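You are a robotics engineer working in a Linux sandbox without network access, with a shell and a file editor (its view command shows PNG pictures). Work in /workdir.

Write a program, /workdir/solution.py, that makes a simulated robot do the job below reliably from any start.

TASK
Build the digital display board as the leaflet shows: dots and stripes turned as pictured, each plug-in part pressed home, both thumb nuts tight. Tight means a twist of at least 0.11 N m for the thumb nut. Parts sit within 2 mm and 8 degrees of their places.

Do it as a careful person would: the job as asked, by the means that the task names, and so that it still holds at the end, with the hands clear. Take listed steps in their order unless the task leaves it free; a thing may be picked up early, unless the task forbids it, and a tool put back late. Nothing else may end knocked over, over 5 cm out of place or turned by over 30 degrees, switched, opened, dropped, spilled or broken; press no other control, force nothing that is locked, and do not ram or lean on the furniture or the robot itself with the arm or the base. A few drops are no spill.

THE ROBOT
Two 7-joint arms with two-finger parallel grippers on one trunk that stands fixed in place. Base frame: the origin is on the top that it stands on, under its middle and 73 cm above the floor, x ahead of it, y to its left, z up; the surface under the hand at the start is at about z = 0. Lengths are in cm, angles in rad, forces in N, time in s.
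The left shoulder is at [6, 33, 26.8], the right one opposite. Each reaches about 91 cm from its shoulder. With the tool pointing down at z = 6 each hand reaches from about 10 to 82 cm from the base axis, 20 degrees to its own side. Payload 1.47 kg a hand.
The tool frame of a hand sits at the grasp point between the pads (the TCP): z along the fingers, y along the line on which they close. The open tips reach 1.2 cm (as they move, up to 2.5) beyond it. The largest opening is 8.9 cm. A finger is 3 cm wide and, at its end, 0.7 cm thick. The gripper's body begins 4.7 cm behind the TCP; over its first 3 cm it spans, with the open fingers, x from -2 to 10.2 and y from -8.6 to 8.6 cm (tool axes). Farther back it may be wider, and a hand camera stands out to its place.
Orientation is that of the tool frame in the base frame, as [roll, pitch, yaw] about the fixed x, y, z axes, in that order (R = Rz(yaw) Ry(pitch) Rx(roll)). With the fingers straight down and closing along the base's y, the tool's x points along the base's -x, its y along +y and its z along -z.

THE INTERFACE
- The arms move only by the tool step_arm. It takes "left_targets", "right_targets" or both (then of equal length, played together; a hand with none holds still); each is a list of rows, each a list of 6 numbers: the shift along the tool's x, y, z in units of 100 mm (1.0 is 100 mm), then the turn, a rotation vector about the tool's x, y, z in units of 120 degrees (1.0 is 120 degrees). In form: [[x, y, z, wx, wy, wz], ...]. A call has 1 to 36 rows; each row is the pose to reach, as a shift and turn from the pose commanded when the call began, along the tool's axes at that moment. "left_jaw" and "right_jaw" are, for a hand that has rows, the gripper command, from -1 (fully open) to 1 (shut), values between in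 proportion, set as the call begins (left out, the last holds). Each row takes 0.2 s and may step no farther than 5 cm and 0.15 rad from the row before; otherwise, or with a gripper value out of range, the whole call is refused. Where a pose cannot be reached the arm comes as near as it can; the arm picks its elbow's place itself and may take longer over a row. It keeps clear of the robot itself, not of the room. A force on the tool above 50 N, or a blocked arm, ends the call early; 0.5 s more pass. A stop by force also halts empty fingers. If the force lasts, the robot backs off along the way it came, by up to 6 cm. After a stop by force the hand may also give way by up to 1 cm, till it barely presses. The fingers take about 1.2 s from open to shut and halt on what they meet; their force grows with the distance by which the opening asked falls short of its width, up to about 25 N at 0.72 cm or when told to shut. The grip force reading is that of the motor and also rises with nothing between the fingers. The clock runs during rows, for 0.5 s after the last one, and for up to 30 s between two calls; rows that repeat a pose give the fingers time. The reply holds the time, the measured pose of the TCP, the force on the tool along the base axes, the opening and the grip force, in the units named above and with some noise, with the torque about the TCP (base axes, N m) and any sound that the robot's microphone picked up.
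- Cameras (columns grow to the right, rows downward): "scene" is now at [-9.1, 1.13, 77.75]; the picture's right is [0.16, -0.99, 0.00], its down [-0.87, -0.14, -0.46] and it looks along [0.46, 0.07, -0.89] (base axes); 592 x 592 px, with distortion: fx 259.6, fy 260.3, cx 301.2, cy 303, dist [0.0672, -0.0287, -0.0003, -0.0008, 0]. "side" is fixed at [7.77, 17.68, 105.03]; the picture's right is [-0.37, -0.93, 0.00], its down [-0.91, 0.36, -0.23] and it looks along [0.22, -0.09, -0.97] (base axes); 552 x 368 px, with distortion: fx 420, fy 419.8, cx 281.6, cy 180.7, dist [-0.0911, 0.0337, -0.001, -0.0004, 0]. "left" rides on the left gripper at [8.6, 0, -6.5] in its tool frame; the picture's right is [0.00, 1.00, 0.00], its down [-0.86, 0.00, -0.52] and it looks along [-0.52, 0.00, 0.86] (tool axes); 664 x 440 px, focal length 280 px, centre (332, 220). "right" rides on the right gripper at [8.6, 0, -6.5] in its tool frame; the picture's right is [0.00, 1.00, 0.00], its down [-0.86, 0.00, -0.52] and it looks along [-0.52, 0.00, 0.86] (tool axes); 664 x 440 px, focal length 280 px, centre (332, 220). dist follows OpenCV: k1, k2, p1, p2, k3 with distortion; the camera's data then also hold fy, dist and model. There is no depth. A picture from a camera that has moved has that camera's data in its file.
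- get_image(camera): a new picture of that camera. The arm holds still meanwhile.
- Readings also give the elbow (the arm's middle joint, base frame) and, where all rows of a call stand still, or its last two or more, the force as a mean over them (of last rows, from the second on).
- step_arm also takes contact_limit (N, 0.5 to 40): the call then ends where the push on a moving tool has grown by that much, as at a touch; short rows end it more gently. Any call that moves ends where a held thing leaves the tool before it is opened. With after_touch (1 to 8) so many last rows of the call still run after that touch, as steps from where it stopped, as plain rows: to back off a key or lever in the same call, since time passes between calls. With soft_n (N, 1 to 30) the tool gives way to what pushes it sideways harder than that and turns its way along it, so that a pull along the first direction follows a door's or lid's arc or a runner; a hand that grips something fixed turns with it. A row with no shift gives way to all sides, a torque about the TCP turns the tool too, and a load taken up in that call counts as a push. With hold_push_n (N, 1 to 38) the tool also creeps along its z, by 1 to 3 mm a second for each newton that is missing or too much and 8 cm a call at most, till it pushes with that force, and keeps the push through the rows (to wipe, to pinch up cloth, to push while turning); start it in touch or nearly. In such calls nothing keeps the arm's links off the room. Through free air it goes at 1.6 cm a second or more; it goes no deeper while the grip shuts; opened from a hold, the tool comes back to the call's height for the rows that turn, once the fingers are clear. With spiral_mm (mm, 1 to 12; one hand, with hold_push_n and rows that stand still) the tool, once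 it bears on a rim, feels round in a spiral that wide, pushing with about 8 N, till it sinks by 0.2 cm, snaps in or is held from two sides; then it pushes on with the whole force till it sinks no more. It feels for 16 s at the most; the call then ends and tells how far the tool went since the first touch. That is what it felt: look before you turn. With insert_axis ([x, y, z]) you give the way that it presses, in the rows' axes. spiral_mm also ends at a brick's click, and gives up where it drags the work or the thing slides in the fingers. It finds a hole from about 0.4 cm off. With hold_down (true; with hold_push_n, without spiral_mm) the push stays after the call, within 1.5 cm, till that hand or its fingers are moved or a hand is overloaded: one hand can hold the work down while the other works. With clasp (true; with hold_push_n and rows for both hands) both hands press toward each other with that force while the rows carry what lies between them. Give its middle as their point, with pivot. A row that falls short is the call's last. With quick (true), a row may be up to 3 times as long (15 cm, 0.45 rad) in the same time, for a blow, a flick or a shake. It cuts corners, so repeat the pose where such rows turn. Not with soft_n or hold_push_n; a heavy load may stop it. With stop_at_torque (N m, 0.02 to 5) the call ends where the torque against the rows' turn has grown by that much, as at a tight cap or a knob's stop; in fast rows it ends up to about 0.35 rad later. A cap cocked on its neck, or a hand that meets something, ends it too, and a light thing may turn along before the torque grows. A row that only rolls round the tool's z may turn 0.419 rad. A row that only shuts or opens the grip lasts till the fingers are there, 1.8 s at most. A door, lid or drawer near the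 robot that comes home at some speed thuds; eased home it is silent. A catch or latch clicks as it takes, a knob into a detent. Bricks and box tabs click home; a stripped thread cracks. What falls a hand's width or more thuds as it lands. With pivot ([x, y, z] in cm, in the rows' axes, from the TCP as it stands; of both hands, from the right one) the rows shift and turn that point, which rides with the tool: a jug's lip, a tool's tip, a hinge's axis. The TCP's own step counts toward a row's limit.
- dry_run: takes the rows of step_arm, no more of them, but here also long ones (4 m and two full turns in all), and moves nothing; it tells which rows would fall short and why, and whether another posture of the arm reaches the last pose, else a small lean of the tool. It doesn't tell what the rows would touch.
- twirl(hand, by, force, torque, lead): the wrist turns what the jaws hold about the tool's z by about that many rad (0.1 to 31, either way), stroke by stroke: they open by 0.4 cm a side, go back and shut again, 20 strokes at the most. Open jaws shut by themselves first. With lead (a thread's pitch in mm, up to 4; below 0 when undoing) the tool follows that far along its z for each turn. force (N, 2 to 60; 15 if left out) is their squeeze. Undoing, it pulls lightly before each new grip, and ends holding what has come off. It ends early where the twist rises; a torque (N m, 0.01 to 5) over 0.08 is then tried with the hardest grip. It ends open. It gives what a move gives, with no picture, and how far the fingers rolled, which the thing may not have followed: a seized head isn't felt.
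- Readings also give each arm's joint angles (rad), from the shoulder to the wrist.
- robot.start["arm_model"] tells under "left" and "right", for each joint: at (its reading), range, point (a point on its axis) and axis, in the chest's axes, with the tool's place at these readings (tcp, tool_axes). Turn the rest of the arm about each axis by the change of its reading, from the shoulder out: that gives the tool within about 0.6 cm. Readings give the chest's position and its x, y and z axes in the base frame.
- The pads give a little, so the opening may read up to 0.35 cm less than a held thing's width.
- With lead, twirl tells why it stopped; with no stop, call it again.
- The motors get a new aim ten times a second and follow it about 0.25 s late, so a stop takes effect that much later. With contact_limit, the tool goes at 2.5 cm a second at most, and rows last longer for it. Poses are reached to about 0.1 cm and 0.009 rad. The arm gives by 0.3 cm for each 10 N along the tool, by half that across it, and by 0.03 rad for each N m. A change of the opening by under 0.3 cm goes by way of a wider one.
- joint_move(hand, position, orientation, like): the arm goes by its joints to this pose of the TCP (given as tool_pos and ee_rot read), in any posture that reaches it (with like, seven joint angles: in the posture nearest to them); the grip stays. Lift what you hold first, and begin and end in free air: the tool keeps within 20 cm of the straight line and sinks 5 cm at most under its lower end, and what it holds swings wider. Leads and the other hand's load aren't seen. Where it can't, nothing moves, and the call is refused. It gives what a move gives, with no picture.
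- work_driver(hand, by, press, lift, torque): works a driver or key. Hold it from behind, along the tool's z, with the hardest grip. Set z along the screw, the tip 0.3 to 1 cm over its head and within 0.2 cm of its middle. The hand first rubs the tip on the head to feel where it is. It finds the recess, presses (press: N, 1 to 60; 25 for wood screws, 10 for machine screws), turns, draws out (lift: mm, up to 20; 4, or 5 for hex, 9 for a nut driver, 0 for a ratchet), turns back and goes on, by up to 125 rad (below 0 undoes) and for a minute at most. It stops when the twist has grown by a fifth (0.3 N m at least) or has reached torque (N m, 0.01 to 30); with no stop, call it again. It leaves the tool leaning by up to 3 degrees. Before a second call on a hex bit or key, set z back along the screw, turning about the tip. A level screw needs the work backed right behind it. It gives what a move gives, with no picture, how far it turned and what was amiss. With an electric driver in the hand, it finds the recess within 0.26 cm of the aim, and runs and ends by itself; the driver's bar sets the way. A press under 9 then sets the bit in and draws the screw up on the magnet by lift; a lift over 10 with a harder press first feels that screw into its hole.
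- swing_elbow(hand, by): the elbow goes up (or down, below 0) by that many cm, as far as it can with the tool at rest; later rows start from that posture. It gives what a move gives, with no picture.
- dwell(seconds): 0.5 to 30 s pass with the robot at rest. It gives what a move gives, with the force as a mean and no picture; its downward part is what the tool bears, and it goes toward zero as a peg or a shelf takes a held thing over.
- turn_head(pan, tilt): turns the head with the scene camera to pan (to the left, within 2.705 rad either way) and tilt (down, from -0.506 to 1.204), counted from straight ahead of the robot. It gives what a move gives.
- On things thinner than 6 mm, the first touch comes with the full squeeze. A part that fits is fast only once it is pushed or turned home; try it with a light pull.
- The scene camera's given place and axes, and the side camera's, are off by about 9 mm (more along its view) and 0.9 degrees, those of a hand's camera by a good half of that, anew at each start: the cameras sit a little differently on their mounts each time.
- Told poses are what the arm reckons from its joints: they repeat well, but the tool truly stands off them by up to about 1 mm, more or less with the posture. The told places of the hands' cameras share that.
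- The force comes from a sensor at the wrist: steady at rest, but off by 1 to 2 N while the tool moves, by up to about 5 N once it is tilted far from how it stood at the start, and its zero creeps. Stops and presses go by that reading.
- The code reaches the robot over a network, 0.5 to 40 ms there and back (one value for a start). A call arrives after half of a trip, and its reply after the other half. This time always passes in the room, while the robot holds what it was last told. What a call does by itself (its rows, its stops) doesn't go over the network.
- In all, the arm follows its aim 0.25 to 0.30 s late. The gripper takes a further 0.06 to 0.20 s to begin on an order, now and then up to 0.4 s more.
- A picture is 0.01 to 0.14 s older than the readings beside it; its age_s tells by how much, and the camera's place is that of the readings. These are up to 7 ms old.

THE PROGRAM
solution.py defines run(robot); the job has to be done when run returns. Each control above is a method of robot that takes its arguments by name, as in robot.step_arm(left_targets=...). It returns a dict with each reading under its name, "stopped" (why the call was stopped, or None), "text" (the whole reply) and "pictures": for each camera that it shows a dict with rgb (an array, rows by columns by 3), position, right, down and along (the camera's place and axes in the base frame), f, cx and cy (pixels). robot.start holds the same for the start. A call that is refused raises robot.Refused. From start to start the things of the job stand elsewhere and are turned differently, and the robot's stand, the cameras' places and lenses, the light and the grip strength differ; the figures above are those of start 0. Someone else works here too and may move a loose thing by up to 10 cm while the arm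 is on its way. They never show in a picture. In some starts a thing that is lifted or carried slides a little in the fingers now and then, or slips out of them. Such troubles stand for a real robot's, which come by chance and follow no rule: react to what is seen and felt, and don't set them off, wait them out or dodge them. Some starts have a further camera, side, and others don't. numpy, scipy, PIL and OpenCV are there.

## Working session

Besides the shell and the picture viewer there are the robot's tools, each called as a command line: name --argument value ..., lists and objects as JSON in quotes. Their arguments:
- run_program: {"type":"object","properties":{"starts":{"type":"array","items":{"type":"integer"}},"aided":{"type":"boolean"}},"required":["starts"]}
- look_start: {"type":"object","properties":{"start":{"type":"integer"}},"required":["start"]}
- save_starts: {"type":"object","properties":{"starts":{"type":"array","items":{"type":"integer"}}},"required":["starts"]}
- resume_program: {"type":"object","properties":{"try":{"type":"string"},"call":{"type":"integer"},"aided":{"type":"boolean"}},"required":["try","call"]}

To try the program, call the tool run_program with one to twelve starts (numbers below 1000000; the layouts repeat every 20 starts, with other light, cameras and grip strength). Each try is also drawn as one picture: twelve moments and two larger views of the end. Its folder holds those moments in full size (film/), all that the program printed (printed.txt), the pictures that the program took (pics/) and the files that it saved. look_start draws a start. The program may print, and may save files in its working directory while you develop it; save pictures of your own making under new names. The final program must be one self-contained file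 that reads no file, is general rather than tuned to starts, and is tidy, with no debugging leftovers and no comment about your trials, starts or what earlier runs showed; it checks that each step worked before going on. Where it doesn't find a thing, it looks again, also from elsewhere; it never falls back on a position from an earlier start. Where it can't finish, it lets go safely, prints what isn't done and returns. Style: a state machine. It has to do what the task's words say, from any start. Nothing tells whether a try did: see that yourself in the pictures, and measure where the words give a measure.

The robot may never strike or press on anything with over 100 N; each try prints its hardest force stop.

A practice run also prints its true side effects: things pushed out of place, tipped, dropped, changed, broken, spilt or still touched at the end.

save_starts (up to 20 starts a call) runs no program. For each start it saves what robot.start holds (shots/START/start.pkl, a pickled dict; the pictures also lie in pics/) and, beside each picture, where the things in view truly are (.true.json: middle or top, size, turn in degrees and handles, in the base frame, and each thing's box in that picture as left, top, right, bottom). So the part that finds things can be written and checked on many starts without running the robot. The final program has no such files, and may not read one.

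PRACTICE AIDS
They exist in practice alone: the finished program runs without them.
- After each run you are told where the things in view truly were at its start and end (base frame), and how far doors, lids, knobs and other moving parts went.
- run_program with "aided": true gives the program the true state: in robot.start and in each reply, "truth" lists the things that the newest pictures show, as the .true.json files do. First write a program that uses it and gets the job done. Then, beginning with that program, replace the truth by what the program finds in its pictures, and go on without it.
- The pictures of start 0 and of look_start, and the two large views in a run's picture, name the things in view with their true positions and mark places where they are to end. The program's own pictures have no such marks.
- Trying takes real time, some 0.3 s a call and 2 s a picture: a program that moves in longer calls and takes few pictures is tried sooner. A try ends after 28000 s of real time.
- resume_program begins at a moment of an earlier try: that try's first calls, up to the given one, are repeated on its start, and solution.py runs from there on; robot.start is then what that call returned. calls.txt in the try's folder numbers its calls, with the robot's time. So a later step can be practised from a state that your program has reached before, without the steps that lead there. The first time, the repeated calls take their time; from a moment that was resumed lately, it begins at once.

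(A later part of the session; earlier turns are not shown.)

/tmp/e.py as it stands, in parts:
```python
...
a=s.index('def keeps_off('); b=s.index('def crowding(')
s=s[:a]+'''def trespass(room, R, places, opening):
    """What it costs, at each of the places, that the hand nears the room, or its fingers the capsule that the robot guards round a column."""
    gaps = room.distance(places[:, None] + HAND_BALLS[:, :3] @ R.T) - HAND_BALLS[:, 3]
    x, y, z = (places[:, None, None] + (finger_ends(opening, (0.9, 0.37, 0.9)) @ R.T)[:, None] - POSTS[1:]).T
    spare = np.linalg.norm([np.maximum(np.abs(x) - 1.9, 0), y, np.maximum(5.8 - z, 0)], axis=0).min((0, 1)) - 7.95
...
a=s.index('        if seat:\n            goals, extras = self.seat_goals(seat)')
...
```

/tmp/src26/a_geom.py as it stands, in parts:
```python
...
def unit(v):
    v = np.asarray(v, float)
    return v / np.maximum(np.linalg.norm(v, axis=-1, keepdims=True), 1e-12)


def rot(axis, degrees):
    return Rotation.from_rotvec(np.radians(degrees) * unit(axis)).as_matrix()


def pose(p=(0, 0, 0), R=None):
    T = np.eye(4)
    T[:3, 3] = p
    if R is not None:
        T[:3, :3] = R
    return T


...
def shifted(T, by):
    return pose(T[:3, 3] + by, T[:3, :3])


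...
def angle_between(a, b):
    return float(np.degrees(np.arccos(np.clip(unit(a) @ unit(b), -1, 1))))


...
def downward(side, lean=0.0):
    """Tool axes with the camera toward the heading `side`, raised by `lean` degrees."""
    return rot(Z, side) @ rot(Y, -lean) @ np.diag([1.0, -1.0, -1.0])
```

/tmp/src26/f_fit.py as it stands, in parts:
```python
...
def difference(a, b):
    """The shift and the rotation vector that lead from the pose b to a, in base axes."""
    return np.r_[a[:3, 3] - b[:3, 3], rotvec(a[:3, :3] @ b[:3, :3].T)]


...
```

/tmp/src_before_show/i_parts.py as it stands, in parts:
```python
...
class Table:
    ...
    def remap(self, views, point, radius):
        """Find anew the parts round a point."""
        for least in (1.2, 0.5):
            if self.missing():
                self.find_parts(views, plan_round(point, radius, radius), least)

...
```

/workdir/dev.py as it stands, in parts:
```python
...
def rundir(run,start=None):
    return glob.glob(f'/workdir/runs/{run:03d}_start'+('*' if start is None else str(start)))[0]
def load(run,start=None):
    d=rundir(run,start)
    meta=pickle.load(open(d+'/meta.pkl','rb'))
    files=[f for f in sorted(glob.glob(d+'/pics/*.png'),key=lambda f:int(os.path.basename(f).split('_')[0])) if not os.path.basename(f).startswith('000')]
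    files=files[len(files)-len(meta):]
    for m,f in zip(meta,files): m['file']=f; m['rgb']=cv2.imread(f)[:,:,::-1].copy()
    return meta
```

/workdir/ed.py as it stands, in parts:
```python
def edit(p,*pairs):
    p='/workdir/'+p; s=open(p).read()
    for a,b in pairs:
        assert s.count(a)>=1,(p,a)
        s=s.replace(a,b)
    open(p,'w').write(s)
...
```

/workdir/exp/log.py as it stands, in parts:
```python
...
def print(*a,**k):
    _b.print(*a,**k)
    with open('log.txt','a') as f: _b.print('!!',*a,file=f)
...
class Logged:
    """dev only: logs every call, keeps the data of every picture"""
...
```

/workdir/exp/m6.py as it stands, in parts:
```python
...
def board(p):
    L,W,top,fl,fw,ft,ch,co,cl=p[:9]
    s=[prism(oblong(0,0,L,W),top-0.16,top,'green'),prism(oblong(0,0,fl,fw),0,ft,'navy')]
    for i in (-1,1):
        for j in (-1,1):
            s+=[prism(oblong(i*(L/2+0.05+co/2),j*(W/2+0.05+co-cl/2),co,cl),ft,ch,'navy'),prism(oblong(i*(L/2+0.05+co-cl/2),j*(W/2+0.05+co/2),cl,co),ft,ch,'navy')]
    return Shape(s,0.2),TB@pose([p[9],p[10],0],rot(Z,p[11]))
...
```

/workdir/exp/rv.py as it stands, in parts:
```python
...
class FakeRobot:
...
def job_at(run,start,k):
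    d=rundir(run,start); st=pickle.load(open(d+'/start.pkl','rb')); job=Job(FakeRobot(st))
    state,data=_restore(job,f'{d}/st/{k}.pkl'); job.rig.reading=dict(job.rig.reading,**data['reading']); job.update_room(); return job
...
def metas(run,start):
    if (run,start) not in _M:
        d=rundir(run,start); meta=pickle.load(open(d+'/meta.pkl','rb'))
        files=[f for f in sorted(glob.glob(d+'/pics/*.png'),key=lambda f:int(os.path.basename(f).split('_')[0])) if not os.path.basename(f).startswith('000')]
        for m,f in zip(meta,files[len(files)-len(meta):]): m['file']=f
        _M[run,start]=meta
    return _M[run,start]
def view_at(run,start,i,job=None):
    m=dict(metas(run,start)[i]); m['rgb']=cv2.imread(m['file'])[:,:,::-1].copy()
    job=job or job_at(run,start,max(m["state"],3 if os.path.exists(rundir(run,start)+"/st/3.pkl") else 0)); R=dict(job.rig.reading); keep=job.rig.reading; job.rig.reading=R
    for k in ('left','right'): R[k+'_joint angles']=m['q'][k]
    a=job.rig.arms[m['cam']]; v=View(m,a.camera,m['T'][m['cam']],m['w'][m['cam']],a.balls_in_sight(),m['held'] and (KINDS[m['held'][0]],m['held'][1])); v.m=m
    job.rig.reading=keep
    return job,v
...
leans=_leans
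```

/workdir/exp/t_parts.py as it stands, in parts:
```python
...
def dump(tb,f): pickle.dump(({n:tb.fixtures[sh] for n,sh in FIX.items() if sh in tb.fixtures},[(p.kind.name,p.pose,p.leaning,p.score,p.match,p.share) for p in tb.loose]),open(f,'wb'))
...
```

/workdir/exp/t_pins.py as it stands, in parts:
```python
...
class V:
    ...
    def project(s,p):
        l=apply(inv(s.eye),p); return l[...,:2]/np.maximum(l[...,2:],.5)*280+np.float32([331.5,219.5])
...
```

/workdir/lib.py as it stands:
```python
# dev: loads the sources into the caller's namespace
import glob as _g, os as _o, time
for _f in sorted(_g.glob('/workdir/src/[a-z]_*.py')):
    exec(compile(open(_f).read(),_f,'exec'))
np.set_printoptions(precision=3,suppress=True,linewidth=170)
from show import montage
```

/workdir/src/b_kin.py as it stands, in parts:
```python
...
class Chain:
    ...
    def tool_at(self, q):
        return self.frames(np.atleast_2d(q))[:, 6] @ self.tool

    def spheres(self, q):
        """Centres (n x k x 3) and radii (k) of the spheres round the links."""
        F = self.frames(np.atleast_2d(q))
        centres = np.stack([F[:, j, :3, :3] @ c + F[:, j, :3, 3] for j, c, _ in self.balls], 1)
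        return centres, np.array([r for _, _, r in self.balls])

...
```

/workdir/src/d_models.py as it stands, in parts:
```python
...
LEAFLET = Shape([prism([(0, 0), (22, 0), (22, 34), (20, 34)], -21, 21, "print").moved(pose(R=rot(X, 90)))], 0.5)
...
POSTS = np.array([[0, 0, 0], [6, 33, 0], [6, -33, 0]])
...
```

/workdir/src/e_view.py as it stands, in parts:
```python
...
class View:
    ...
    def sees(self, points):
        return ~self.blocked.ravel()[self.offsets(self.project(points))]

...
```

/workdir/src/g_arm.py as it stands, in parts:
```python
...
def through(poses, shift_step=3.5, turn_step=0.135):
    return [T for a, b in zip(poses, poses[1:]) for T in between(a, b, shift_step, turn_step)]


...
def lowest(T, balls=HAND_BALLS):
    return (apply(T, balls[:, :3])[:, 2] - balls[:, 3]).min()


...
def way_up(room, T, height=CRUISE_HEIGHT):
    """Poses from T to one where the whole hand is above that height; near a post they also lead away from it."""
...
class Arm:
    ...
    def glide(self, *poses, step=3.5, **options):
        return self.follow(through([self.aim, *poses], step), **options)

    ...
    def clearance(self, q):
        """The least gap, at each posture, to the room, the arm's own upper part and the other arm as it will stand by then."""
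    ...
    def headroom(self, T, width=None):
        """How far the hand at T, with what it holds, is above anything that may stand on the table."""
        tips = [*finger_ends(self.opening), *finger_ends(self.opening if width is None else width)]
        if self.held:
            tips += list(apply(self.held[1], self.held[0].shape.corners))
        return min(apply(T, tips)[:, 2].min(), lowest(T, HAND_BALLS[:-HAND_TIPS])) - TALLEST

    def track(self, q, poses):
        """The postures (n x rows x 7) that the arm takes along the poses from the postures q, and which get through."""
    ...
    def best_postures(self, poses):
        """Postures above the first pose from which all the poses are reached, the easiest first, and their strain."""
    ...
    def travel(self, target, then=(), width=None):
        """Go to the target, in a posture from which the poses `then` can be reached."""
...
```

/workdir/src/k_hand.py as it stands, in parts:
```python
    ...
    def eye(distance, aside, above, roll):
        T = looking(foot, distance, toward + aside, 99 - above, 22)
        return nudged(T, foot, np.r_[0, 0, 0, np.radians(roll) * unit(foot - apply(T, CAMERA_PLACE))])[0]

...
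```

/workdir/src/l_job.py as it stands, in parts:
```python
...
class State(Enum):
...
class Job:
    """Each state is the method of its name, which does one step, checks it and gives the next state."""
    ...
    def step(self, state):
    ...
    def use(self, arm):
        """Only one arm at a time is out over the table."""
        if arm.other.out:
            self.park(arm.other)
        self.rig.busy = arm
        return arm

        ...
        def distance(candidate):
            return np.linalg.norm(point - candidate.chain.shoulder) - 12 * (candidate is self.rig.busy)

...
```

```bash
cd /workdir && cat src/b_kin.py && cat > /tmp/t.py <<'E'
import sys; sys.path.insert(0,'exp')
from rv import *
job=job_at(42,418,85); a=job.rig.arms['left']
q=a.joints; print('q',q.round(2),'pose',a.pose[:3,3].round(1),leans(a.pose),'board',job.table.board[:3,3].round(1),'elbow',job.rig.reading['left_elbow'])
c,r=a.spheres(q); g=job.rig.room.distance(c[0])-r
for i in range(len(r)-10): print(i,c[0,i].round(1),r[i],g[i].round(1))
print('clear',a.clearance(q[None]))
print('leaflet',job.table.fixtures.get(LEAFLET))
E
./py /tmp/t.py; grep -l "leant" runs/*/log.txt
```

```text
# ----------------------------------------------------------------------------
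# Arm kinematics
# ----------------------------------------------------------------------------


class Chain:
    """One arm's joints, from the model that the robot tells."""

    def __init__(self, model, chest):
        self.at = np.array(model["at"])
        self.low, self.high = np.array(model["range"]).T
        self.points = np.array(model["point"]) + chest
        self.axes = unit(model["axis"])
        self.tool = pose(np.array(model["tcp"]) + chest, Rotation.from_matrix(np.array(model["tool_axes"]).T).as_matrix())
        self.shoulder = self.points[0]
        self.sense = np.sign(self.axes[0, 2])
        self.balls = self._balls()

    def _balls(self):
        """Spheres round the links: (joint that carries it, centre at the model's readings, radius)."""
        upright = self.frames(np.zeros((1, 7)))[0]
        outline = [(1, 0, 0, 6, 6), (1, 0, 9, 4, 6), (2, 0, 18, 0, 6), (2, 5.2, 29.3, 3, 6), (3, 5.2, 29.3, 6.5, 5),
                   (3, -2.5, 31, 5, 5), (3, -2.5, 39, 2, 5), (4, -2.5, 47, 0, 5), (4, -2.5, 55, 3, 5),
                   (4, -2.5, 63.5, 4, 5), (5, -10, 63.5, 0, 5), (5, -10, 70, 0, 4.5)]
        return [(j, apply(inv(upright[j]), self.shoulder + [x, s * y, z]), r)
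                for j, x, z, y, r in outline for s in ((1, -1) if y else (1,))]

    def frames(self, q):
        """For postures q (n x 7), how each link has moved from the model's readings."""
        out = np.empty((len(q), 7, 4, 4))
        T = np.eye(4)
        for j in range(7):
            K = np.cross(np.eye(3), self.axes[j])
            a = (q[:, j] - self.at[j])[:, None, None]
            step = np.tile(np.eye(4), (len(q), 1, 1))
            step[:, :3, :3] += np.sin(a) * K + (1 - np.cos(a)) * (K @ K)
            step[:, :3, 3] = self.points[j] - step[:, :3, :3] @ self.points[j]
            out[:, j] = T = T @ step
        return out

    def tool_at(self, q):
        return self.frames(np.atleast_2d(q))[:, 6] @ self.tool

    def spheres(self, q):
        """Centres (n x k x 3) and radii (k) of the spheres round the links."""
        F = self.frames(np.atleast_2d(q))
        centres = np.stack([F[:, j, :3, :3] @ c + F[:, j, :3, 3] for j, c, _ in self.balls], 1)
        return centres, np.array([r for _, _, r in self.balls])

    def _jacobians(self, F):
        axes = np.einsum("njab,jb->nja", F[:, :, :3, :3], self.axes)
        points = np.einsum("njab,jb->nja", F[:, :, :3, :3], self.points) + F[:, :, :3, 3]
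        return np.concatenate([np.cross(axes, (F[:, 6] @ self.tool)[:, None, :3, 3] - points) / 30, axes], 2)

    def agility(self, q):
        """How freely the tool can move from each posture: 0 at a singular one, about 0.4 at best."""
        J = self._jacobians(self.frames(np.atleast_2d(q)))
        return np.sqrt(np.abs(np.linalg.eigvalsh(J.transpose(0, 2, 1) @ J)[:, 0]))

    def solve(self, targets, q, rounds=25):
        """Postures near q (n x 7) that reach the targets (n x 4 x 4), and which of them do."""
        q = np.array(q, float)
        for _ in range(rounds):
            F = self.frames(q)
            T = F[:, 6] @ self.tool
            error = np.hstack([(targets[:, :3, 3] - T[:, :3, 3]) / 30,
                               rotvec(targets[:, :3, :3] @ T[:, :3, :3].transpose(0, 2, 1))])
            size = np.linalg.norm(error, axis=1)
            if size.max() < 3e-4:
                break
            J = self._jacobians(F)
            gain = np.linalg.solve(J.transpose(0, 2, 1) @ J + 1e-3 * np.eye(6), error[..., None])
            step = (J @ gain)[..., 0]
            q += step / np.maximum(1, np.abs(step).max(1, keepdims=True) / 0.5)
            q[:, :6] = np.clip(q[:, :6], self.low[:6], self.high[:6])
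        q[:, 6] = wrap(q[:, 6], 2 * np.pi)
        return q, (size < 2e-3) & (self.slack(q) >= 0)

    def slack(self, q):
        """How far the postures are from the nearest joint limit."""
        return np.minimum(q - self.low, self.high - q).min(-1)

    def postures(self, target):
        """Postures that reach the target with the elbow swung to different sides."""
        flange = apply(target, [0, 0, -15]) - self.shoulder
        toward = np.arctan2(flange[1], flange[0])
        bend = np.interp(np.hypot(*flange[:2]), [20, 70], [-0.5, 0.8])
        seeds = [[self.sense * (toward - swing), bend, self.sense * swing, 2.6 - bend, 0, 0.6, 0]
                 for swing in (0, 0.4, -0.4, 0.8, -0.8, 1.3, -1.3)]
        seeds += [[self.sense * toward, bend, 0, 2.6 - bend, roll, 0.3, 0] for roll in (1.2, -1.2, 2.4, -2.4)]
        seeds = np.array(seeds)
        spin = (self.tool_at(seeds)[:, :3, :3].transpose(0, 2, 1) @ target[:3, :3])
        seeds[:, 6] = self.sense * np.arctan2(spin[:, 1, 0] - spin[:, 0, 1], spin[:, 0, 0] + spin[:, 1, 1])
        q, good = self.solve(np.tile(target, (len(seeds), 1, 1)), seeds)
        return q[good]
q [ 0.67 -0.77  0.12  3.13  0.43  0.91 -0.57] pose [16.4 17.   7.8] -59/-0/15 board [33.  -7.7  0. ] elbow [-7.51, 42.79, 51.48]
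0 [ 9.7 37.7 26.8] 6.0 0.8
1 [ 2.3 28.3 26.8] 6.0 0.8
2 [ 3.5 40.  33.2] 6.0 7.2
3 [-1.4 33.7 33.2] 6.0 7.2
4 [-3.9 40.8 39.7] 6.0 7.0
5 [-5.5 45.  51.7] 6.0 2.7
6 [-9.6 40.7 51.2] 6.0 7.1
7 [-3.  47.5 52. ] 5.0 1.2
8 [-11.9  38.1  50.9] 5.0 10.7
9 [ 0.6 41.7 56.1] 5.0 7.1
10 [-6.3 34.4 55.3] 5.0 14.4
11 [ 2.9 36.  50.2] 5.0 12.8
12 [ 0.2 33.  49.9] 5.0 15.7
13 [ 6.  31.  44.4] 5.0 17.8
14 [11.7 30.1 38.1] 5.0 13.1
15 [ 9.2 24.8 39.4] 5.0 14.4
16 [16.9 27.3 31.9] 5.0 6.9
17 [13.5 20.2 33.6] 5.0 8.6
18 [21.8 20.3 31.7] 5.0 7.9
19 [20.4 19.4 25.4] 4.5 8.0
clear [1.202]
leaflet [[ 1.    -0.024  0.    52.552]
 [ 0.024  1.     0.    -7.073]
 [ 0.     0.     1.     0.   ]
 [ 0.     0.     0.     1.   ]]
runs/024_start31/log.txt
runs/029_start63/log.txt
runs/042_start418/log.txt
```

```bash
cd /workdir && grep -h -B2 "blocked" runs/*/log.txt | grep "blocked (" | grep -v "^!!" | cut -c1-230; grep -c "blocked" runs/*/log.txt | grep -v ":0"; grep -i "hardest" -r runs/042_start418/*.txt | head -3
```

```text
   #147 298 jo l0  p=[41.18,14.12,28.02] F=[1.1,0.8,-0.2] w=1.0 stopped: the arm was blocked (forearm on something outside) the left forearm leant on something, up to 447 N | stops so far: 1
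   #214 373 jo l0 dq=0.81 p=[8.55,10.86,10.99] F=[0.1,0.1,0.5] w=8.84 stopped: the arm was blocked (forearm on something outside) the left forearm leant on something, up to 46 N | stops so far: 1
   #220 387 st l2  p=[20.5,18.01,9.59] F=[0.3,0.0,0.6] w=8.84 row 2: the arm was blocked (forearm on something outside) the left forearm leant on something, up to 78 N | stops so far: 2
   #221 388 st l1  p=[20.51,17.95,10.75] F=[0.5,0.2,0.5] w=8.84 row 1: the arm was blocked (forearm on something outside) the left forearm leant on something, up to 25 N | stops so far: 3
   #364 670 st l10 lim=6 p=[16.42,17.05,7.79] F=[0.6,-0.6,0.0] w=1.28 row 1: the arm was blocked (forearm on something outside) the left forearm leant on something, up to 103 N | stops so far: 1
runs/024_start31/log.txt:2
runs/029_start63/log.txt:6
runs/042_start418/log.txt:2
```

look_start --start 418

```text
t: 0.0
left_tool_pos: [37.65, 10.69, 32.89]
left_ee_rot: [3.141, 0.0, -3.141]
left_ft_force: [0.0, 0.0, 0.0]
left_ft_torque: [0.0, 0.0, 0.0]
left_opening: 8.88
left_gripper_force: 0.1
left_joint angles: [0.773, -0.314, -0.134, 2.068, -0.042, 1.384, -2.489]
left_elbow: [3.53, 36.39, 56.31]
right_tool_pos: [40.35, -28.44, 32.35]
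right_ee_rot: [3.142, 0.0, -3.141]
right_ft_force: [0.0, 0.0, 0.0]
right_ft_torque: [0.0, 0.0, 0.0]
right_opening: 8.88
right_gripper_force: 0.1
right_joint angles: [1.477, -0.906, -0.859, 2.147, -0.642, 1.667, -2.356]
right_elbow: [7.99, -54.2, 47.59]
chest position: [-0.0, 0.01, 26.79]
chest axes: [[1.0, 0.0004, 0.0], [-0.0004, 1.0, 0.0], [0.0, 0.0, 1.0]]
pictures: runs/043_start418/pics/000_scene.png, runs/043_start418/pics/000_right.png, runs/043_start418/pics/000_left.png, runs/043_start418/pics/000_side.png
```

View /workdir/runs/043_start418/pics/000_scene.png

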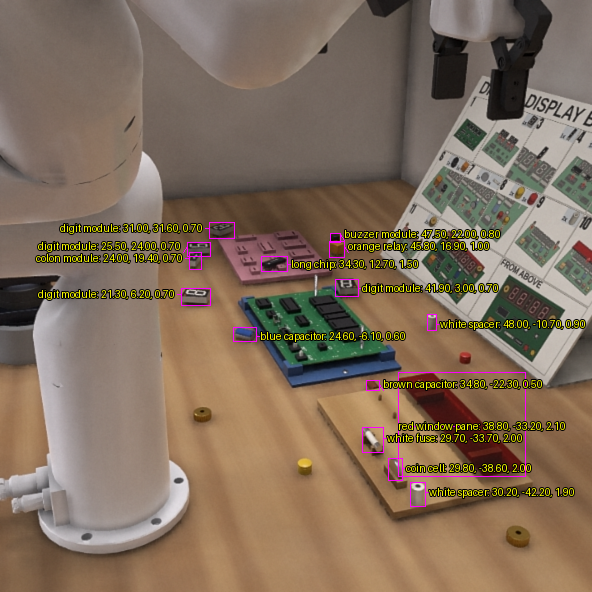

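```bash
cd /workdir && cat src/h_scene.py; ls shots/5058 shots/5058/pics; cat shots/5058/pics/*scene.true.json | head -c 1500; grep -n "wall\|61.5" -r exp/*.py | head
```

```text
# ----------------------------------------------------------------------------
# Finding the fixtures
# ----------------------------------------------------------------------------

FACING_ROBOT = rot(Z, -90)
PLAN_STEP = 0.5
PLAN = np.stack(np.meshgrid(np.arange(-5, 70, PLAN_STEP), np.arange(-65, 60, PLAN_STEP), [0.0], indexing="ij"), -1)[:, :, 0]


def rough_board(pictures):
    """Where pictures of any camera show a green board with a navy rim, or None."""
    green, navy, bare = np.zeros((3, *PLAN.shape[:2]), np.float32)
    for picture in pictures:
        local = apply(inv(told_pose(picture)), PLAN + 1.3 * Z)
        flat = local[..., :2] / np.maximum(local[..., 2:], 1)
        square = np.sum(flat ** 2, -1, keepdims=True)
        k1, k2 = picture.get("dist", (0, 0))[:2]
        pixels = flat * (1 + k1 * square + k2 * square ** 2) * picture["f"] + [picture["cx"], picture["cy"]]
        pixels = np.where((square < 2.2) & (local[..., 2:] > 1), pixels, -9).astype(np.float32)
        colour = log_colour(np.asarray(picture["rgb"]))
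        a, b = cv2.split(cv2.remap(colour[..., :2] - colour_cast(colour), pixels, None, cv2.INTER_LINEAR))
        green += (a < -0.15) & (b > 0.05)
        navy += (a < -0.08) & (b < -0.15)
        bare += (a > 0.13) & (b > 0.18)

    def within(layer, length, width):
        size = int(length / PLAN_STEP) | 1, int(width / PLAN_STEP) | 1
        return cv2.boxFilter(layer, -1, size, normalize=False, borderType=cv2.BORDER_CONSTANT) * PLAN_STEP ** 2

    score = (2 * within(green, 19, 12) - within(green, 29, 20) + 2 * (within(navy, 24, 14) - within(navy, 17, 10))
             - within(bare, 22, 12))
    return pose(PLAN.reshape(-1, 3)[score.argmax()], FACING_ROBOT) if score.max() > 25 else None


def evidence(views, paint, z):
    """For each point of the plan at the height z, how much better the paint explains it than what is known so far."""
    total, count = np.zeros((2, *PLAN.shape[:2]), np.float32)
    for view in views:
        at = view.offsets(view.project(PLAN + z * Z))
        bins = view.bins.ravel()[at]
        weight = (bins != BLIND) * (20 / np.linalg.norm(PLAN - view.eye[:3, 3], axis=2)) ** 4
        total += weight * (view.ground.ravel()[at] - COSTS[look_of(paint, 1), bins])
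        count += weight
    return total / (count + 0.05)


def seek(views, shape, headings=range(0, 360, 5)):
    """Where a large thing stands on the table, and the share of its edges that are found there."""
    points, areas, paints = shape.skin(0.5)
    low = (areas[:, 2] > 0) & (points[:, 2] < 4)
    layers = {layer: evidence(views, *layer) for layer in set(zip(paints[low], np.round(points[low, 2] + 0.01)))}
    half = int(np.linalg.norm(points[low], axis=1).max() / PLAN_STEP) + 6
    starts = []
    for degrees in headings:
        cells = np.round(points @ rot(Z, degrees)[:2].T / PLAN_STEP).astype(int) + half
        score = 0
        for (paint, z), layer in layers.items():
            stencil = np.zeros((2 * half + 1, 2 * half + 1), np.float32)
            chosen = low & (paints == paint) & (np.round(points[:, 2] + 0.01) == z)
            np.add.at(stencil, tuple(cells[chosen].T), areas[chosen, 2])
            stencil -= 0.8 * cv2.GaussianBlur(stencil, (0, 0), 3)
            score = score + cv2.filter2D(layer, -1, stencil, borderType=cv2.BORDER_CONSTANT)
        starts.append((score.max(), pose(PLAN.reshape(-1, 3)[score.argmax()], rot(Z, degrees))))
    fits = []
    for _ in range(2):
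        if starts:
            T = max(starts, key=lambda start: start[0])[1]
            starts = [start for start in starts if angle_between(start[1][:3, 0], T[:3, 0]) > 45]
            near = sorted(views, key=lambda view: -view.sees(apply(T, points[low][::7])).sum())[:5]
            T = climb(lambda poses: likeness(near, shape, poses, 0.6)[0], T, T[:3, 3], level(0.5, 0.04), 6, 60)
            fits.append(snug(near, shape, T, level(0.3, 0.02), (5, 3, 2, 1.5)))
    return max(fits, key=lambda fit: fit[1])
shots/5058:
pics
start.pkl

shots/5058/pics:
000_left.json
000_left.png
000_left.true.json
000_right.json
000_right.png
000_right.true.json
000_scene.json
000_scene.png
000_scene.true.json
000_side.json
000_side.png
000_side.true.json
{"time_s": 0.0, "things": [{"name": "coin cell", "centre": [29.8, -38.6, 2.0], "size": [2.0, 0.3, 2.0], "yaw": -90.0, "tilt": 6, "foot_top_z": [0.9, 3.1], "box": [354, 447, 361, 466]}, {"name": "white spacer", "centre": [30.2, -42.2, 1.9], "size": [1.1, 1.1, 1.7], "yaw": -138.0, "tilt": 0, "foot_top_z": [1.0, 2.7], "box": [362, 468, 375, 491]}, {"name": "white spacer", "centre": [48.0, -10.7, 0.9], "size": [1.1, 1.1, 1.7], "yaw": -59.0, "tilt": 0, "foot_top_z": [0.0, 1.7], "box": [447, 337, 456, 352]}, {"name": "red window pane", "centre": [38.8, -33.2, 2.1], "size": [17.6, 4.2, 0.2], "yaw": -90.0, "tilt": 0, "foot_top_z": [2.0, 2.3], "box": [394, 384, 479, 473]}, {"name": "digit module", "centre": [31.0, 31.6, 0.7], "size": [2.5, 3.4, 1.4], "yaw": 124.0, "tilt": 0, "foot_top_z": [0.0, 1.4], "box": [289, 255, 311, 267]}, {"name": "digit module", "centre": [21.3, 6.2, 0.7], "size": [2.5, 3.4, 1.4], "yaw": -114.0, "tilt": 0, "foot_top_z": [0.0, 1.4], "box": [242, 302, 268, 317]}, {"name": "digit module", "centre": [41.9, 3.0, 0.7], "size":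 [2.5, 3.4, 1.4], "yaw": -12.0, "tilt": 0, "foot_top_z": [0.0, 1.4], "box": [379, 304, 395, 319]}, {"name": "digit module", "centre": [25.5, 24.0, 0.7], "size": [2.5, 3.4, 1.4], "yaw": 81.0, "tilt": 0, "foot_top_z": [0.0, 1.4], "box": [264, 269, 284, 279]}, {"name": "colon module", "centre": [24.0, 19.4, 0.7], "size": [1.0, 3.4, 1.4], "yaw": -26.0, "tilt": 0, "foot_top_z": [0.0, 1.4], "box": [260, 276, 274, 289]}, {"name": "long chip", "centre
```

```bash
cd /workdir && cat > /tmp/t.py <<'E'
import sys; sys.path.insert(0,'exp')
from rv import *
ims=[]
for run,start in [(42,s) for s in (400,401,402,407,408,409,411,412,413,416,417,418)]+[(38,s) for s in (303,304,305,306,310,314,315,319)]:
    job=job_at(run,start,4); by=job.table.board[1,3]; bx=job.table.board[0,3]
    M=metas(run,start)
    xs=np.arange(bx-25,bx+20,0.2); ys=by+np.arange(54,70,0.1)
    G=np.stack(np.meshgrid(xs,ys,[0.0],indexing='ij'),-1)[:,:,0]
    acc=np.zeros(G.shape); cnt=np.zeros(G.shape[:2])
    for i in range(20):
        if M[i]['cam']!='left': continue
        _,v=view_at(run,start,i,job)
        px=v.project(G).astype(np.float32); ok=v.sees(G.reshape(-1,3)).reshape(G.shape[:2])
        w=ok*(20/np.linalg.norm(G-v.eye[:3,3],axis=2))**6
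        acc+=w[...,None]*cv2.remap(v.rgb,px,None,cv2.INTER_LINEAR); cnt+=w
    im=(acc/(cnt[...,None]+1e-9)).astype(np.uint8)[:,:,::-1].copy()
    im=np.clip(255*(im/255.)**0.7,0,255).astype(np.uint8)
    for k in (60,62,64): im[:12,int((k-54)*10)]=(0,0,255); im[-12:,int((k-54)*10)]=(0,0,255)
    cv2.putText(im,f'{start} {by:.1f}',(2,30),0,.45,(0,255,255),1); ims.append(im)
cv2.imwrite('v/m.png',np.vstack([np.hstack(ims[i:i+7]+[ims[0]*0]*(7-len(ims[i:i+7]))) for i in (0,7,14)]))
E
./py /tmp/t.py
```

```text
(no output)
```

View /workdir/v/m.png

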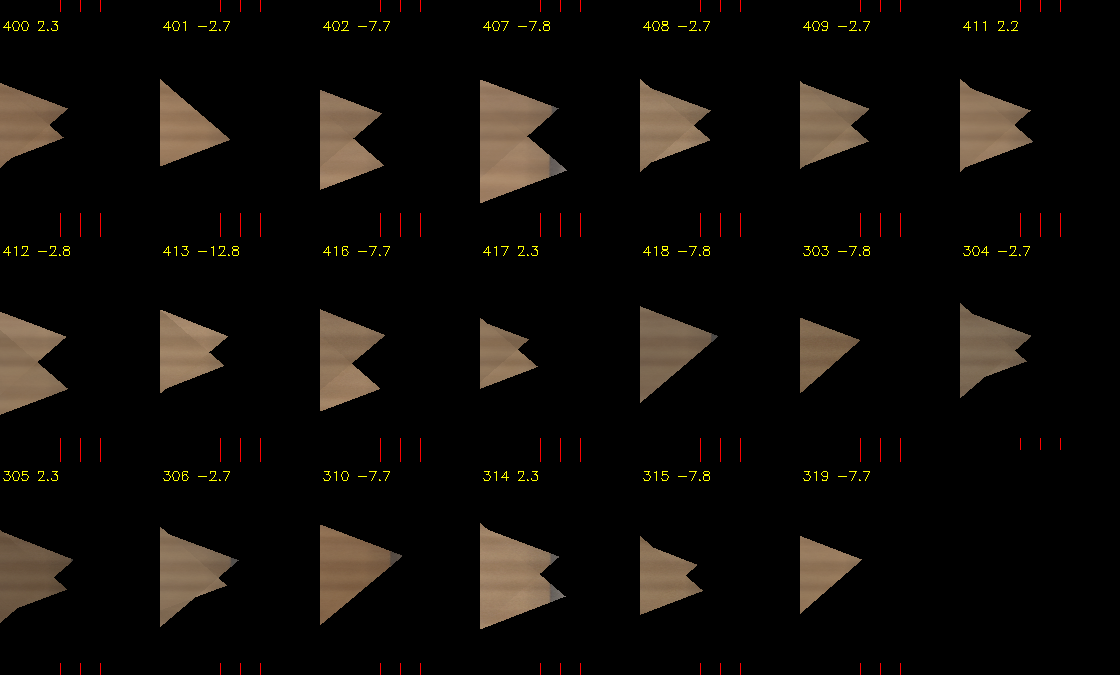

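```bash
cd /workdir && cat > /tmp/t.py <<'E'
import sys,re; sys.path.insert(0,'exp')
from rv import *
for run,start in ((24,31),(29,63),(42,418)):
    d=rundir(run,start); L=open(d+'/log.txt').read().split('\n')
    st=pickle.load(open(d+'/start.pkl','rb')); job=Job(FakeRobot(st)); a=job.rig.arms['left']
    by={11:2.25,3:-7.75,18:-7.75}[start%20]
    for i,l in enumerate(L):
        if 'leant' in l:
            k=next(int(m[1]) for x in L[i:] for m in [re.match(r'\[(\d+)\] ',x)] if m)
            try:
                class U(pickle.Unpickler):
                    def persistent_load(s,p): return None
                    def find_class(s,m,n):
                        try: return super().find_class(m,n)
                        except Exception: return type(n,(),{'__setstate__':lambda s,x:None,'__init__':lambda s,*a:None})
                data=U(open(f'{d}/st/{k}.pkl','rb')).load()
                q=np.array(data['reading']['left_joint angles'])
            except Exception as e: print(run,start,k,'fail',e); continue
            c,r=a.chain.spheres(q); c=c[0]; ax=unit(c[7]-c[8]); mid=(c[7]+c[8])/2
            top=(c[:,1]+r-by); 
            print(run,start,k,q.round(2),'max sphere',top[2:].argmax()+2,top[2:].max().round(2),'angle',angle_between(ax,Y).round(0),'mid y',(mid[1]-by).round(2),'rim',(mid[1]-by+11.3*abs(ax[1])+4.3*np.sqrt(1-ax[1]**2)).round(2), l[-40:])
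E
./py /tmp/t.py
```

```text
Traceback (most recent call last):
  File "/tmp/t.py", line 21, in <module>
    print(run,start,k,q.round(2),'max sphere',top[2:].argmax()+2,top[2:].max().round(2),'angle',angle_between(ax,Y).round(0),'mid y',(mid[1]-by).round(2),'rim',(mid[1]-by+11.3*abs(ax[1])+4.3*np.sqrt(1-ax[1]**2)).round(2), l[-40:])
                                                                                                ^^^^^^^^^^^^^^^^^^^^^^^^^
AttributeError: 'float' object has no attribute 'round'
```

```bash
cd /workdir && sed -i "s/angle_between(ax,Y).round(0)/round(angle_between(ax,Y))/" /tmp/t.py && ./py /tmp/t.py; grep -n -B6 -A3 "leant" runs/029_start63/log.txt | cut -c1-120 | sed -n 1,30p
```

```text
24 31 33 [ 1.2  -0.92 -1.04  2.71  0.57  0.56 -2.36] max sphere 9 62.46 angle 48 mid y 52.65 rim 63.41 something, up to 447 N | stops so far: 1
24 31 35 [-0.72 -0.2   0.47  2.76  0.09  0.68 -0.36] max sphere 16 45.21 angle 15 mid y 28.08 rim 40.12 n something, up to 6 N | stops so far: 1
29 63 44 [ 1.23 -0.79  0.27  3.03  0.26  0.9   2.81] max sphere 5 63.12 angle 82 mid y 56.61 rim 62.5 t forearm leant on something, up to 39 N
29 63 44 [ 1.23 -0.79  0.27  3.03  0.26  0.9   2.81] max sphere 5 63.12 angle 82 mid y 56.61 rim 62.5  something, up to 46 N | stops so far: 1
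29 63 47 [ 0.67 -0.66  0.22  3.14  0.22  0.66 -3.  ] max sphere 7 57.89 angle 49 mid y 48.61 rim 59.28  something, up to 14 N | stops so far: 1
29 63 49 [ 0.65 -0.83  0.21  3.1   0.2   0.87 -3.  ] max sphere 7 60.45 angle 46 mid y 50.96 rim 61.88  something, up to 78 N | stops so far: 2
29 63 50 [ 0.68 -0.87  0.17  3.08  0.16  0.92 -2.98] max sphere 7 61.61 angle 46 mid y 52.06 rim 63.04  something, up to 25 N | stops so far: 3
29 63 53 [ 1.03 -0.66  0.61  3.09  0.57  0.7   2.65] max sphere 5 57.85 angle 88 mid y 51.64 rim 56.36  something, up to 17 N | stops so far: 3
42 418 85 [ 0.67 -0.77  0.12  3.13  0.43  0.91 -0.57] max sphere 7 60.3 angle 43 mid y 50.57 rim 61.74 something, up to 103 N | stops so far: 1
276-   #210 pic 50 left e=[-0.02  0.1  -0.01] [ 0 -2  0]
277-   #211 370 st l4  p=[8.89,11.19,7.4] F=[0.0,0.3,0.5] w=8.84  
278-   #212 pic 51 left e=[0.12 0.01 0.03] [ 0 -2  0]
279-  . review short chip -> short chip [13.22 16.84  0.77] up 1.00 yaw -46 m 5.8 s 0.71 l 0 moved [-0.06 -0.02  0.  ]
280-[42] call 212 PLAN short chip 
281-[43] call 212 PICK short chip left cost 4.6 w 2.0 gap 0.45 44/0/0 > 0/0/0 seats=True at [13.2 16.8  0. ]
282:   #213 372 st l2  p=[8.7,11.33,10.77] F=[0.1,0.0,0.8] w=8.84  the left forearm leant on something, up to 39 N
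283:   #214 373 jo l0 dq=0.81 p=[8.55,10.86,10.99] F=[0.1,0.1,0.5] w=8.84 stopped: the arm was blocked (forearm on somet
284-!! short chip: the left arm did not take its posture: stopped (left hand): the arm was blocked (forearm on something
285-[44] call 214 RECOVER short chip 
286-[45] call 214 CHOOSE short chip 
287-[46] call 214 INSPECT short chip 
288:   #215 381 jo l0 dq=0.02 p=[15.89,10.11,11.02] F=[0.2,0.2,0.8] w=8.84  the left forearm leant on something, up to 1
289-   #216 382 st l4 jaw=-1.0 p=[15.89,10.04,6.13] F=[-0.1,0.1,1.0] w=8.84  stops so far: 1
290-   #217 pic 52 left e=[ 0.01 -0.06  0.03] [0 3 5]
291-   #218 383 st l4  p=[20.38,17.92,6.05] F=[0.4,0.3,0.6] w=8.84  stops so far: 1
292-   #219 pic 53 left e=[-0.    0.03 -0.05] [ 0  3 -5]
293-  . review short chip -> short chip [13.26 16.86  0.77] up 1.00 yaw -46 m 5.7 s 0.66 l 0 moved [0.05 0.03 0.  ]
294-[47] call 219 PLAN short chip 
295-[48] call 219 PICK short chip left cost 4.6 w 2.0 gap 0.45 44/0/0 > 0/0/0 seats=True at [13.3 16.9  0. ]
296:   #220 387 st l2  p=[20.5,18.01,9.59] F=[0.3,0.0,0.6] w=8.84 row 2: the arm was blocked (forearm on something outsi
297-!! short chip: the left arm did not get through: stopped in row 2 (left hand): the arm was blocked (forearm on somet
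298-[49] call 220 RECOVER short chip 
299:   #221 388 st l1  p=[20.51,17.95,10.75] F=[0.5,0.2,0.5] w=8.84 row 1: the arm was blocked (forearm on something out
300-!! short chip: the left arm did not get through: stopped in row 1 (left hand): the arm was blocked (forearm on somet
301-[50] call 221 RECOVER short chip 
302-[51] call 221 CHOOSE short chip 
303-[52] call 221 INSPECT short chip 
304:   #222 396 jo l0 dq=0.03 p=[17.81,11.14,11.03] F=[0.1,0.3,0.7] w=8.84  the left forearm leant on something, up to 1
305-   #223 397 st l4 jaw=-1.0 p=[17.78,11.13,6.17] F=[0.2,0.1,0.8] w=8.84  stops so far: 3
```

```bash
cd /workdir && cat > /tmp/t.py <<'E'
import sys; sys.path.insert(0,'exp')
from rv import *
job=job_at(42,418,84); a=job.rig.arms['left']; m=job.move
T=m.goal@m.hold; tgt=shifted(T,1.3*Z)
way=way_up(job.rig.room,tgt,lowest(tgt)-a.headroom(tgt))[::-1]
qs,c=a.best_postures([way[0],*way[1:],T])
print(c.round(2))
for q in qs[:3]:
    top=way_up(job.rig.room,way[0])[-1]
    path,good=a.track(q,through([top,way[0],*way[1:],T]))
    print(q.round(2))
    for p in path[0]: print('   ',p.round(2),a.chain.tool_at(p)[0,:3,3].round(1),a.clearance(p[None]).round(2))
E
./py /tmp/t.py; cat exp/log.py | sed -n 1,200p | grep -n "dq" 
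```

```text
[4.97 5.45 7.77]
[ 0.38 -0.94  0.42  3.06  0.62  1.19 -0.73]
    [ 0.41 -0.82  0.47  3.1   0.7   1.02 -0.77] [16.2 16.9  7.7] [3.24]
    [ 0.41 -0.76  0.49  3.11  0.73  0.96 -0.78] [16.2 16.9  6.7] [2.93]
    [ 0.43 -0.61  0.52  3.13  0.81  0.79 -0.84] [16.2 16.9  4.2] [2.6]
    [ 0.44 -0.51  0.54  3.13  0.86  0.7  -0.87] [16.2 16.9  2.9] [2.62]
[ 0.01 -0.18  0.54  2.67 -2.7  -0.81  2.29]
    [-0.   -0.06  0.56  2.68 -2.72 -0.68  2.3 ] [16.2 16.9  7.8] [5.05]
    [-0.   -0.02  0.57  2.69 -2.73 -0.63  2.3 ] [16.2 16.9  6.7] [5.21]
    [ 0.    0.09  0.57  2.69 -2.77 -0.53  2.33] [16.2 16.9  4.2] [5.54]
    [ 0.02  0.15  0.56  2.68 -2.8  -0.47  2.36] [16.2 16.9  2.9] [5.56]
[ 2.26 -0.82 -1.16  2.7   2.52 -0.9  -2.54]
    [ 2.32 -0.77 -1.28  2.73  2.45 -0.78 -2.53] [16.2 16.9  7.8] [2.64]
    [ 2.35 -0.75 -1.33  2.74  2.43 -0.75 -2.53] [16.2 16.9  6.7] [2.79]
    [ 2.43 -0.71 -1.45  2.75  2.37 -0.65 -2.5 ] [16.2 16.9  4.2] [2.77]
    [ 2.48 -0.69 -1.52  2.76  2.33 -0.6  -2.49] [16.2 16.9  2.9] [2.8]
38:                if 'like' in kw: o+=f"dq={np.abs(np.array(kw['like'])-r[h+'_joint angles']).max():.2f}"
```

```bash
cd /workdir && cat exp/log.py && cat exp/near.py && cat mk.sh ed.py
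```

```text
import pickle as _pickle, time as _time, io as _io, os as _os, traceback as _tb, builtins as _b
_LOG=[None]
def note(*a):
    with open('log.txt','a') as f: _b.print('  .',*a,file=f)
def print(*a,**k):
    _b.print(*a,**k)
    with open('log.txt','a') as f: _b.print('!!',*a,file=f)
_SHORT={'digit module':'digit','colon module':'colon','orange relay':'relay','buzzer module':'buzzer','white fuse':'fuse','coin cell':'cell','white spacer':'spacer','red window pane':'pane'}
class Logged:
    """dev only: logs every call, keeps the data of every picture"""
    def __init__(s,robot):
        s._r=robot; s.start=dict(robot.start)
        if 'arm_model' not in s.start:
            s.start['arm_model']=_pickle.load(open('/workdir/shots/0/start.pkl','rb'))['arm_model']
        s.start['pictures']=dict(s.start.get('pictures') or {})
        for k in ('left','right'):
            if k not in s.start['pictures']: s.start['pictures'][k]=robot.get_image(camera=k)['pictures'][k]
        _pickle.dump({k:v for k,v in s.start.items()},open('start.pkl','wb'))
        s.Refused=robot.Refused; s.meta=[]; s.last=robot.start; s.tag=''; s.n=0; s.job=None; s.err=''
    def say(s,*a):
        with open('log.txt','a') as f: _b.print(*a,file=f)
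    def __getattr__(s,name):
        def f(**kw):
            try: r=getattr(s._r,name)(**kw)
            except s.Refused as e:
                s.say('   REFUSED',name,e,*([s.last[kw['hand']+'_joint angles'],np.round(kw['like'],2).tolist(),np.round(kw['position'],1).tolist()] if 'like' in kw else [])); raise
            s.n+=1
            if name=='get_image':
                c=kw['camera']; p=dict(r['pictures'][c]); p.pop('rgb'); L=s.last; a=s.job and s.job.rig.arms.get(c)
                s.meta.append(dict(p,cam=c,tag=s.tag,call=s.n,T={k:pose(L[k+'_tool_pos'],Rotation.from_euler('xyz',L[k+'_ee_rot']).as_matrix()) for k in ('left','right')},w={k:L[k+'_opening'] for k in ('left','right')},q={k:L[k+'_joint angles'] for k in ('left','right')},truth=r.get('truth'),
                    held=a and a.held and (a.held[0].name,a.held[1]),other_held=a and a.other.held and (a.other.held[0].name,a.other.held[1]),state=s.state))
                _pickle.dump(s.meta,open('meta.pkl','wb')); s.say(f'   #{s.n} pic {len(s.meta)-1} {c}',s.err)
            elif 't' in r:
                s.last=r; h=kw.get('hand') or ('left' if 'left_targets' in kw else 'right' if 'right_targets' in kw else s.__dict__.get('h','right')); s.h=h
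                extra=[l for l in r['text'].split('\n') if not l.startswith(('t:','left_','right_','chest','head','left joints','right joints','hardest'))]
                o=' '.join(f"{k.split('_')[-1][:3]}={round(v,2) if isinstance(v,float) else v}" for k,v in kw.items() if not k.endswith('targets') and k not in ('hand','position','orientation','like'))
                if 'like' in kw: o+=f"dq={np.abs(np.array(kw['like'])-r[h+'_joint angles']).max():.2f}"
                st=(r['stopped'] or '').replace('; the commanded pose is now the measured one','').replace(f' ({h} hand)','').replace('stopped in ','').split('; the comm')[0].replace('the force on the tool changed by as much as was asked','touch')
                s.say(f"   #{s.n} {r['t']:.0f} {name[:2]} {h[0]}{len(kw.get(h+'_targets',[]))} {o} p={r[h+'_tool_pos']} F={r[h+'_ft_force']} w={r[h+'_opening']}".replace(', ',','),st,' | '.join(x for x in extra if x!=r['stopped'] and not x.startswith('stopped')))
            return r
        return f
def _named():
    d={'BOARD':BOARD,'FOAM':FOAM,'RACK':RACK,'LEAFLET':LEAFLET,'BARE':BARE}
    d.update({'K'+k:v for k,v in KINDS.items()}); d.update({'S'+x.label:x for x in SEATS}); return d
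def _save(job,state,f):
    """the job's state as plain data"""
    t=job.table; names={id(v):k for k,v in _named().items()}
    P=lambda p:(p.kind.name,p.pose,p.leaning,p.score,p.match,p.share,p.inspected)
    m=job.move
    _pickle.dump(dict(state=state.name,fix={names[id(k)]:v for k,v in t.fixtures.items()},loose=[P(p) for p in t.loose],seated={k.label:v for k,v in t.seated.items()},
        cam={a.name:(a.camera.error,a.camera.casts,a.camera.told_mount,a.aim,a.held and (a.held[0].name,a.held[1]),a.held_width,a.parked,a.out) for a in job.arms},busy=job.rig.busy.name,seat=job.seat and job.seat.label,
        part=job.part and P(job.part),part_i=t.loose.index(job.part) if job.part in t.loose else None,move=m and dict(vars(m),arm=m.arm.name),hints=job.hints,setbacks=job.setbacks,moves=job.moves,snapped=job.snapped,pressed=job.pressed,
        tight=[x.label for x in job.tight],reading={k:v for k,v in job.rig.reading.items() if k not in ('pictures','truth')}),open(f,'wb'))
def _restore(job,f):
    d=_pickle.load(open(f,'rb')); N=_named(); t=job.table=Table(d['fix']['BOARD']); t.fixtures={N[k]:v for k,v in d['fix'].items()}
    P=lambda p:Part(KINDS[p[0]],*p[1:])
    t.loose=[P(p) for p in d['loose']]; t.seated={N['S'+k]:v for k,v in d['seated'].items()}
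    for a in job.arms:
        a.camera.error,a.camera.casts,a.camera.told_mount,a.aim,h,a.held_width,a.parked,a.out=(*d['cam'][a.name],a.name==d['busy'])[:8]; a.held=h and (KINDS[h[0]],h[1]); job.board_views[a]=[]
    job.rig.busy=job.rig.arms[d['busy']]; job.seat=d['seat'] and N['S'+d['seat']]
    job.part=t.loose[d['part_i']] if d['part_i'] is not None else d['part'] and P(d['part'])
    job.move=d['move'] and Move(**dict(d['move'],arm=job.rig.arms[d['move']['arm']]))
    job.hints,job.setbacks,job.moves,job.snapped=d['hints'],d['setbacks'],d['moves'],d['snapped']; job.pressed=d.get('pressed',False); job.tight={N['S'+k] for k in d['tight']}
    job.update_room(); return State[d['state']],d
def _leans(T): R=T[:3,:3]; return f'{heading(R[:,0]):.0f}/{np.degrees(np.arctan2(R[2,0],-R[2,2])):.0f}/{np.degrees(np.arcsin(R[2,1])):.0f}'
_look=Arm.look
def _noted_look(a):
    d=difference(a.pose,a.aim); a.rig.robot.err=f'e={d[:3].round(2)} {(1000*d[3:]).round().astype(int)}'; return _look(a)
Arm.look=_noted_look
RESUME=None
def run(robot):
    cv2.setNumThreads(1); _os.makedirs('st',exist_ok=True)
    rb=Logged(robot); job=rb.job=Job(rb); state=State.FIND_BOARD; k=0; cpu={}
    stop=None
    if RESUME:
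        def off(x): r=_pickle.load(open(x[0],'rb'))['reading']; return sum(np.abs(np.array(r[k+'_tool_pos'])-robot.start[k+'_tool_pos']).sum() for k in ('left','right'))+abs(r['t']-robot.start['t'])/100
        f,stop=min(RESUME,key=off); state,_=_restore(job,f)
    while state is not State.DONE:
        rb.state=k; rb.tag=f"{state.name} {job.seat.label if job.seat else ''}"; m=job.move
        if job.table and len(job.board_views)==2: _save(job,state,f'st/{k}.pkl')
        rb.say(f'[{k}] call {rb.n} {rb.tag}',f'{m.arm.name} cost {m.cost:.1f} w {m.width:.1f} gap {m.gap} {_leans(m.start@m.hold)} > {_leans(m.goal@m.hold)} seats={m.seats} at {m.start[:3,3].round(1)}' if state is State.PICK else '')
        t=_time.process_time(); name=state.name
        try: state=job.step(state)
        except Exception:
            print('CRASH in',rb.tag,_tb.format_exc()[-700:]); break
        cpu[name]=cpu.get(name,0)+_time.process_time()-t; k+=1
        if stop and state is State.CHOOSE and any(x.label==stop for x in job.table.seated): break
    rb.say('cpu',{k:round(v) for k,v in cpu.items()})
    _b.print('t',rb.last['t'],'pics',len(rb.meta),'cpu',round(sum(cpu.values())),'MB',__import__('resource').getrusage(0).ru_maxrss//1024)
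def run(robot):
    cv2.setNumThreads(1); _os.makedirs('st',exist_ok=True)
    rb=Logged(robot); job=rb.job=Job(rb); state=State.FIND_BOARD; k=0; n=0
    def near(): return [p for p in job.table.loose if p.belief>1 and p.kind.name not in HOMES and (np.linalg.norm((p.middle-POSTS)[:,:2],axis=1)-[11,13,13]).min()<0]
    while state is not State.DONE:
        if state in (State.SEAT,State.SHOW): state=State.RECOVER
        if state is State.CHOOSE and not job.hints:
            P=near(); n+=1
            if not P or n>8: break
            job.part=P[0]; job.move=None; job.seat=next(s for s in SEATS if s.kind is P[0].kind); job.moves=0; state=State.INSPECT; print('next',P[0].kind.name,P[0].middle.round(1))
        rb.state=k; rb.tag=f"{state.name} {job.seat.label if job.seat else ''}"; m=job.move
        if job.table and len(job.board_views)==2: _save(job,state,f'st/{k}.pkl')
        rb.say(f'[{k}] call {rb.n} {rb.tag}',f'{m.arm.name} cost {m.cost:.1f} w {m.width:.1f} gap {m.gap} {_leans(m.start@m.hold)} > {_leans(m.goal@m.hold)} seats={m.seats} at {m.start[:3,3].round(1)}' if state is State.PICK else '')
        state=job.step(state); k+=1
#!/bin/bash
cat src/[a-z]_*.py exp/log.py "$@" > solution.py
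def edit(p,*pairs):
    p='/workdir/'+p; s=open(p).read()
    for a,b in pairs:
        assert s.count(a)>=1,(p,a)
        s=s.replace(a,b)
    open(p,'w').write(s)
def cut(p,a,b,new=''):
    """replace from a up to (not including) b"""
    p='/workdir/'+p; s=open(p).read(); i=s.index(a); j=s.index(b,i) if b else len(s)
    open(p,'w').write(s[:i]+new+s[j:])
```

```bash
cd /workdir && cat > /tmp/e.py <<'E'
from ed import *
edit('exp/log.py',("            elif 't' in r:\n                s.last=r;","""            elif 't' in r:
                sw=''
                if name=='step_arm' and s.job:
                    h='left' if 'left_targets' in kw else 'right'; a=s.job.rig.arms[h]; q0=np.array(s.last[h+'_joint angles']); q1=np.array(r[h+'_joint angles'])
                    Ts=[a.aim@pose(10*np.array(x[:3]),Rotation.from_rotvec(np.radians(120)*np.array(x[3:])).as_matrix()) for x in kw[h+'_targets']]
                    end=pose(r[h+'_tool_pos'],Rotation.from_euler('xyz',r[h+'_ee_rot']).as_matrix())
                    n=int(np.argmin([np.linalg.norm(difference(T,end)*[1,1,1,20,20,20]) for T in Ts]))
                    path=a.track(q0,Ts[:n+1]+[end])[0][0]; d=np.abs(path[-1]-q1)[:5].max()
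                    s.__dict__.setdefault('sw',[]).append((s.n,h,q0,path,q1,'contact_limit' in kw,r['stopped']))
                    if d>0.08: sw=f'SWING {d:.2f} {path[-1].round(2).tolist()} -> {q1.tolist()}'
                    if s.n%20==0 or sw: _pickle.dump(s.sw,open('swings.pkl','wb'))
                s.last=r;"""),
("if x!=r['stopped'] and not x.startswith('stopped')))","if x!=r['stopped'] and not x.startswith('stopped')),sw)"))
E
./py /tmp/e.py && cat > exp/fold.py <<'E'
def run(robot):
    cv2.setNumThreads(1)
    rb=Logged(robot); job=rb.job=Job(rb); rb.state=0
    job.step(State.FIND_BOARD); rng=np.random.default_rng(int(abs(robot.start['pictures']['scene']['position'][0])*1000))
    arm=job.use(job.rig.arms['right']); n=0
    while n<26:
        r,b=rng.uniform(13,30),rng.uniform(-40,100)
        p=POSTS[2]+rot(Z,b)@X*r+9.5*Z
        T=pose(p,downward(rng.uniform(0,360),rng.choice([0,0,0,15,-15,30]),rng.choice([0,0,15,-15])))
        low=shifted(T,(0.3-arm.headroom(T))*Z); high=shifted(low,4*Z)
        q,c=arm.best_postures([high,low])
        if not len(q) or q[0,3]<2.75: continue
        n+=1
        try:
            arm.travel(high,[low]); arm.glide(low,step=0.5,contact_limit=6,rest=1); arm.glide(high,rest=1)
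        except Trouble as e: print(e); arm.aim=arm.pose
    _pickle.dump(rb.sw,open('swings.pkl','wb'))
E
grep -n "def downward" -A5 src/a_geom.py; ./mk.sh exp/fold.py
```

```text
70:def downward(side, lean=0.0):
71-    """Tool axes with the camera toward the heading `side`, raised by `lean` degrees."""
72-    return rot(Z, side) @ rot(Y, -lean) @ np.diag([1.0, -1.0, -1.0])
```

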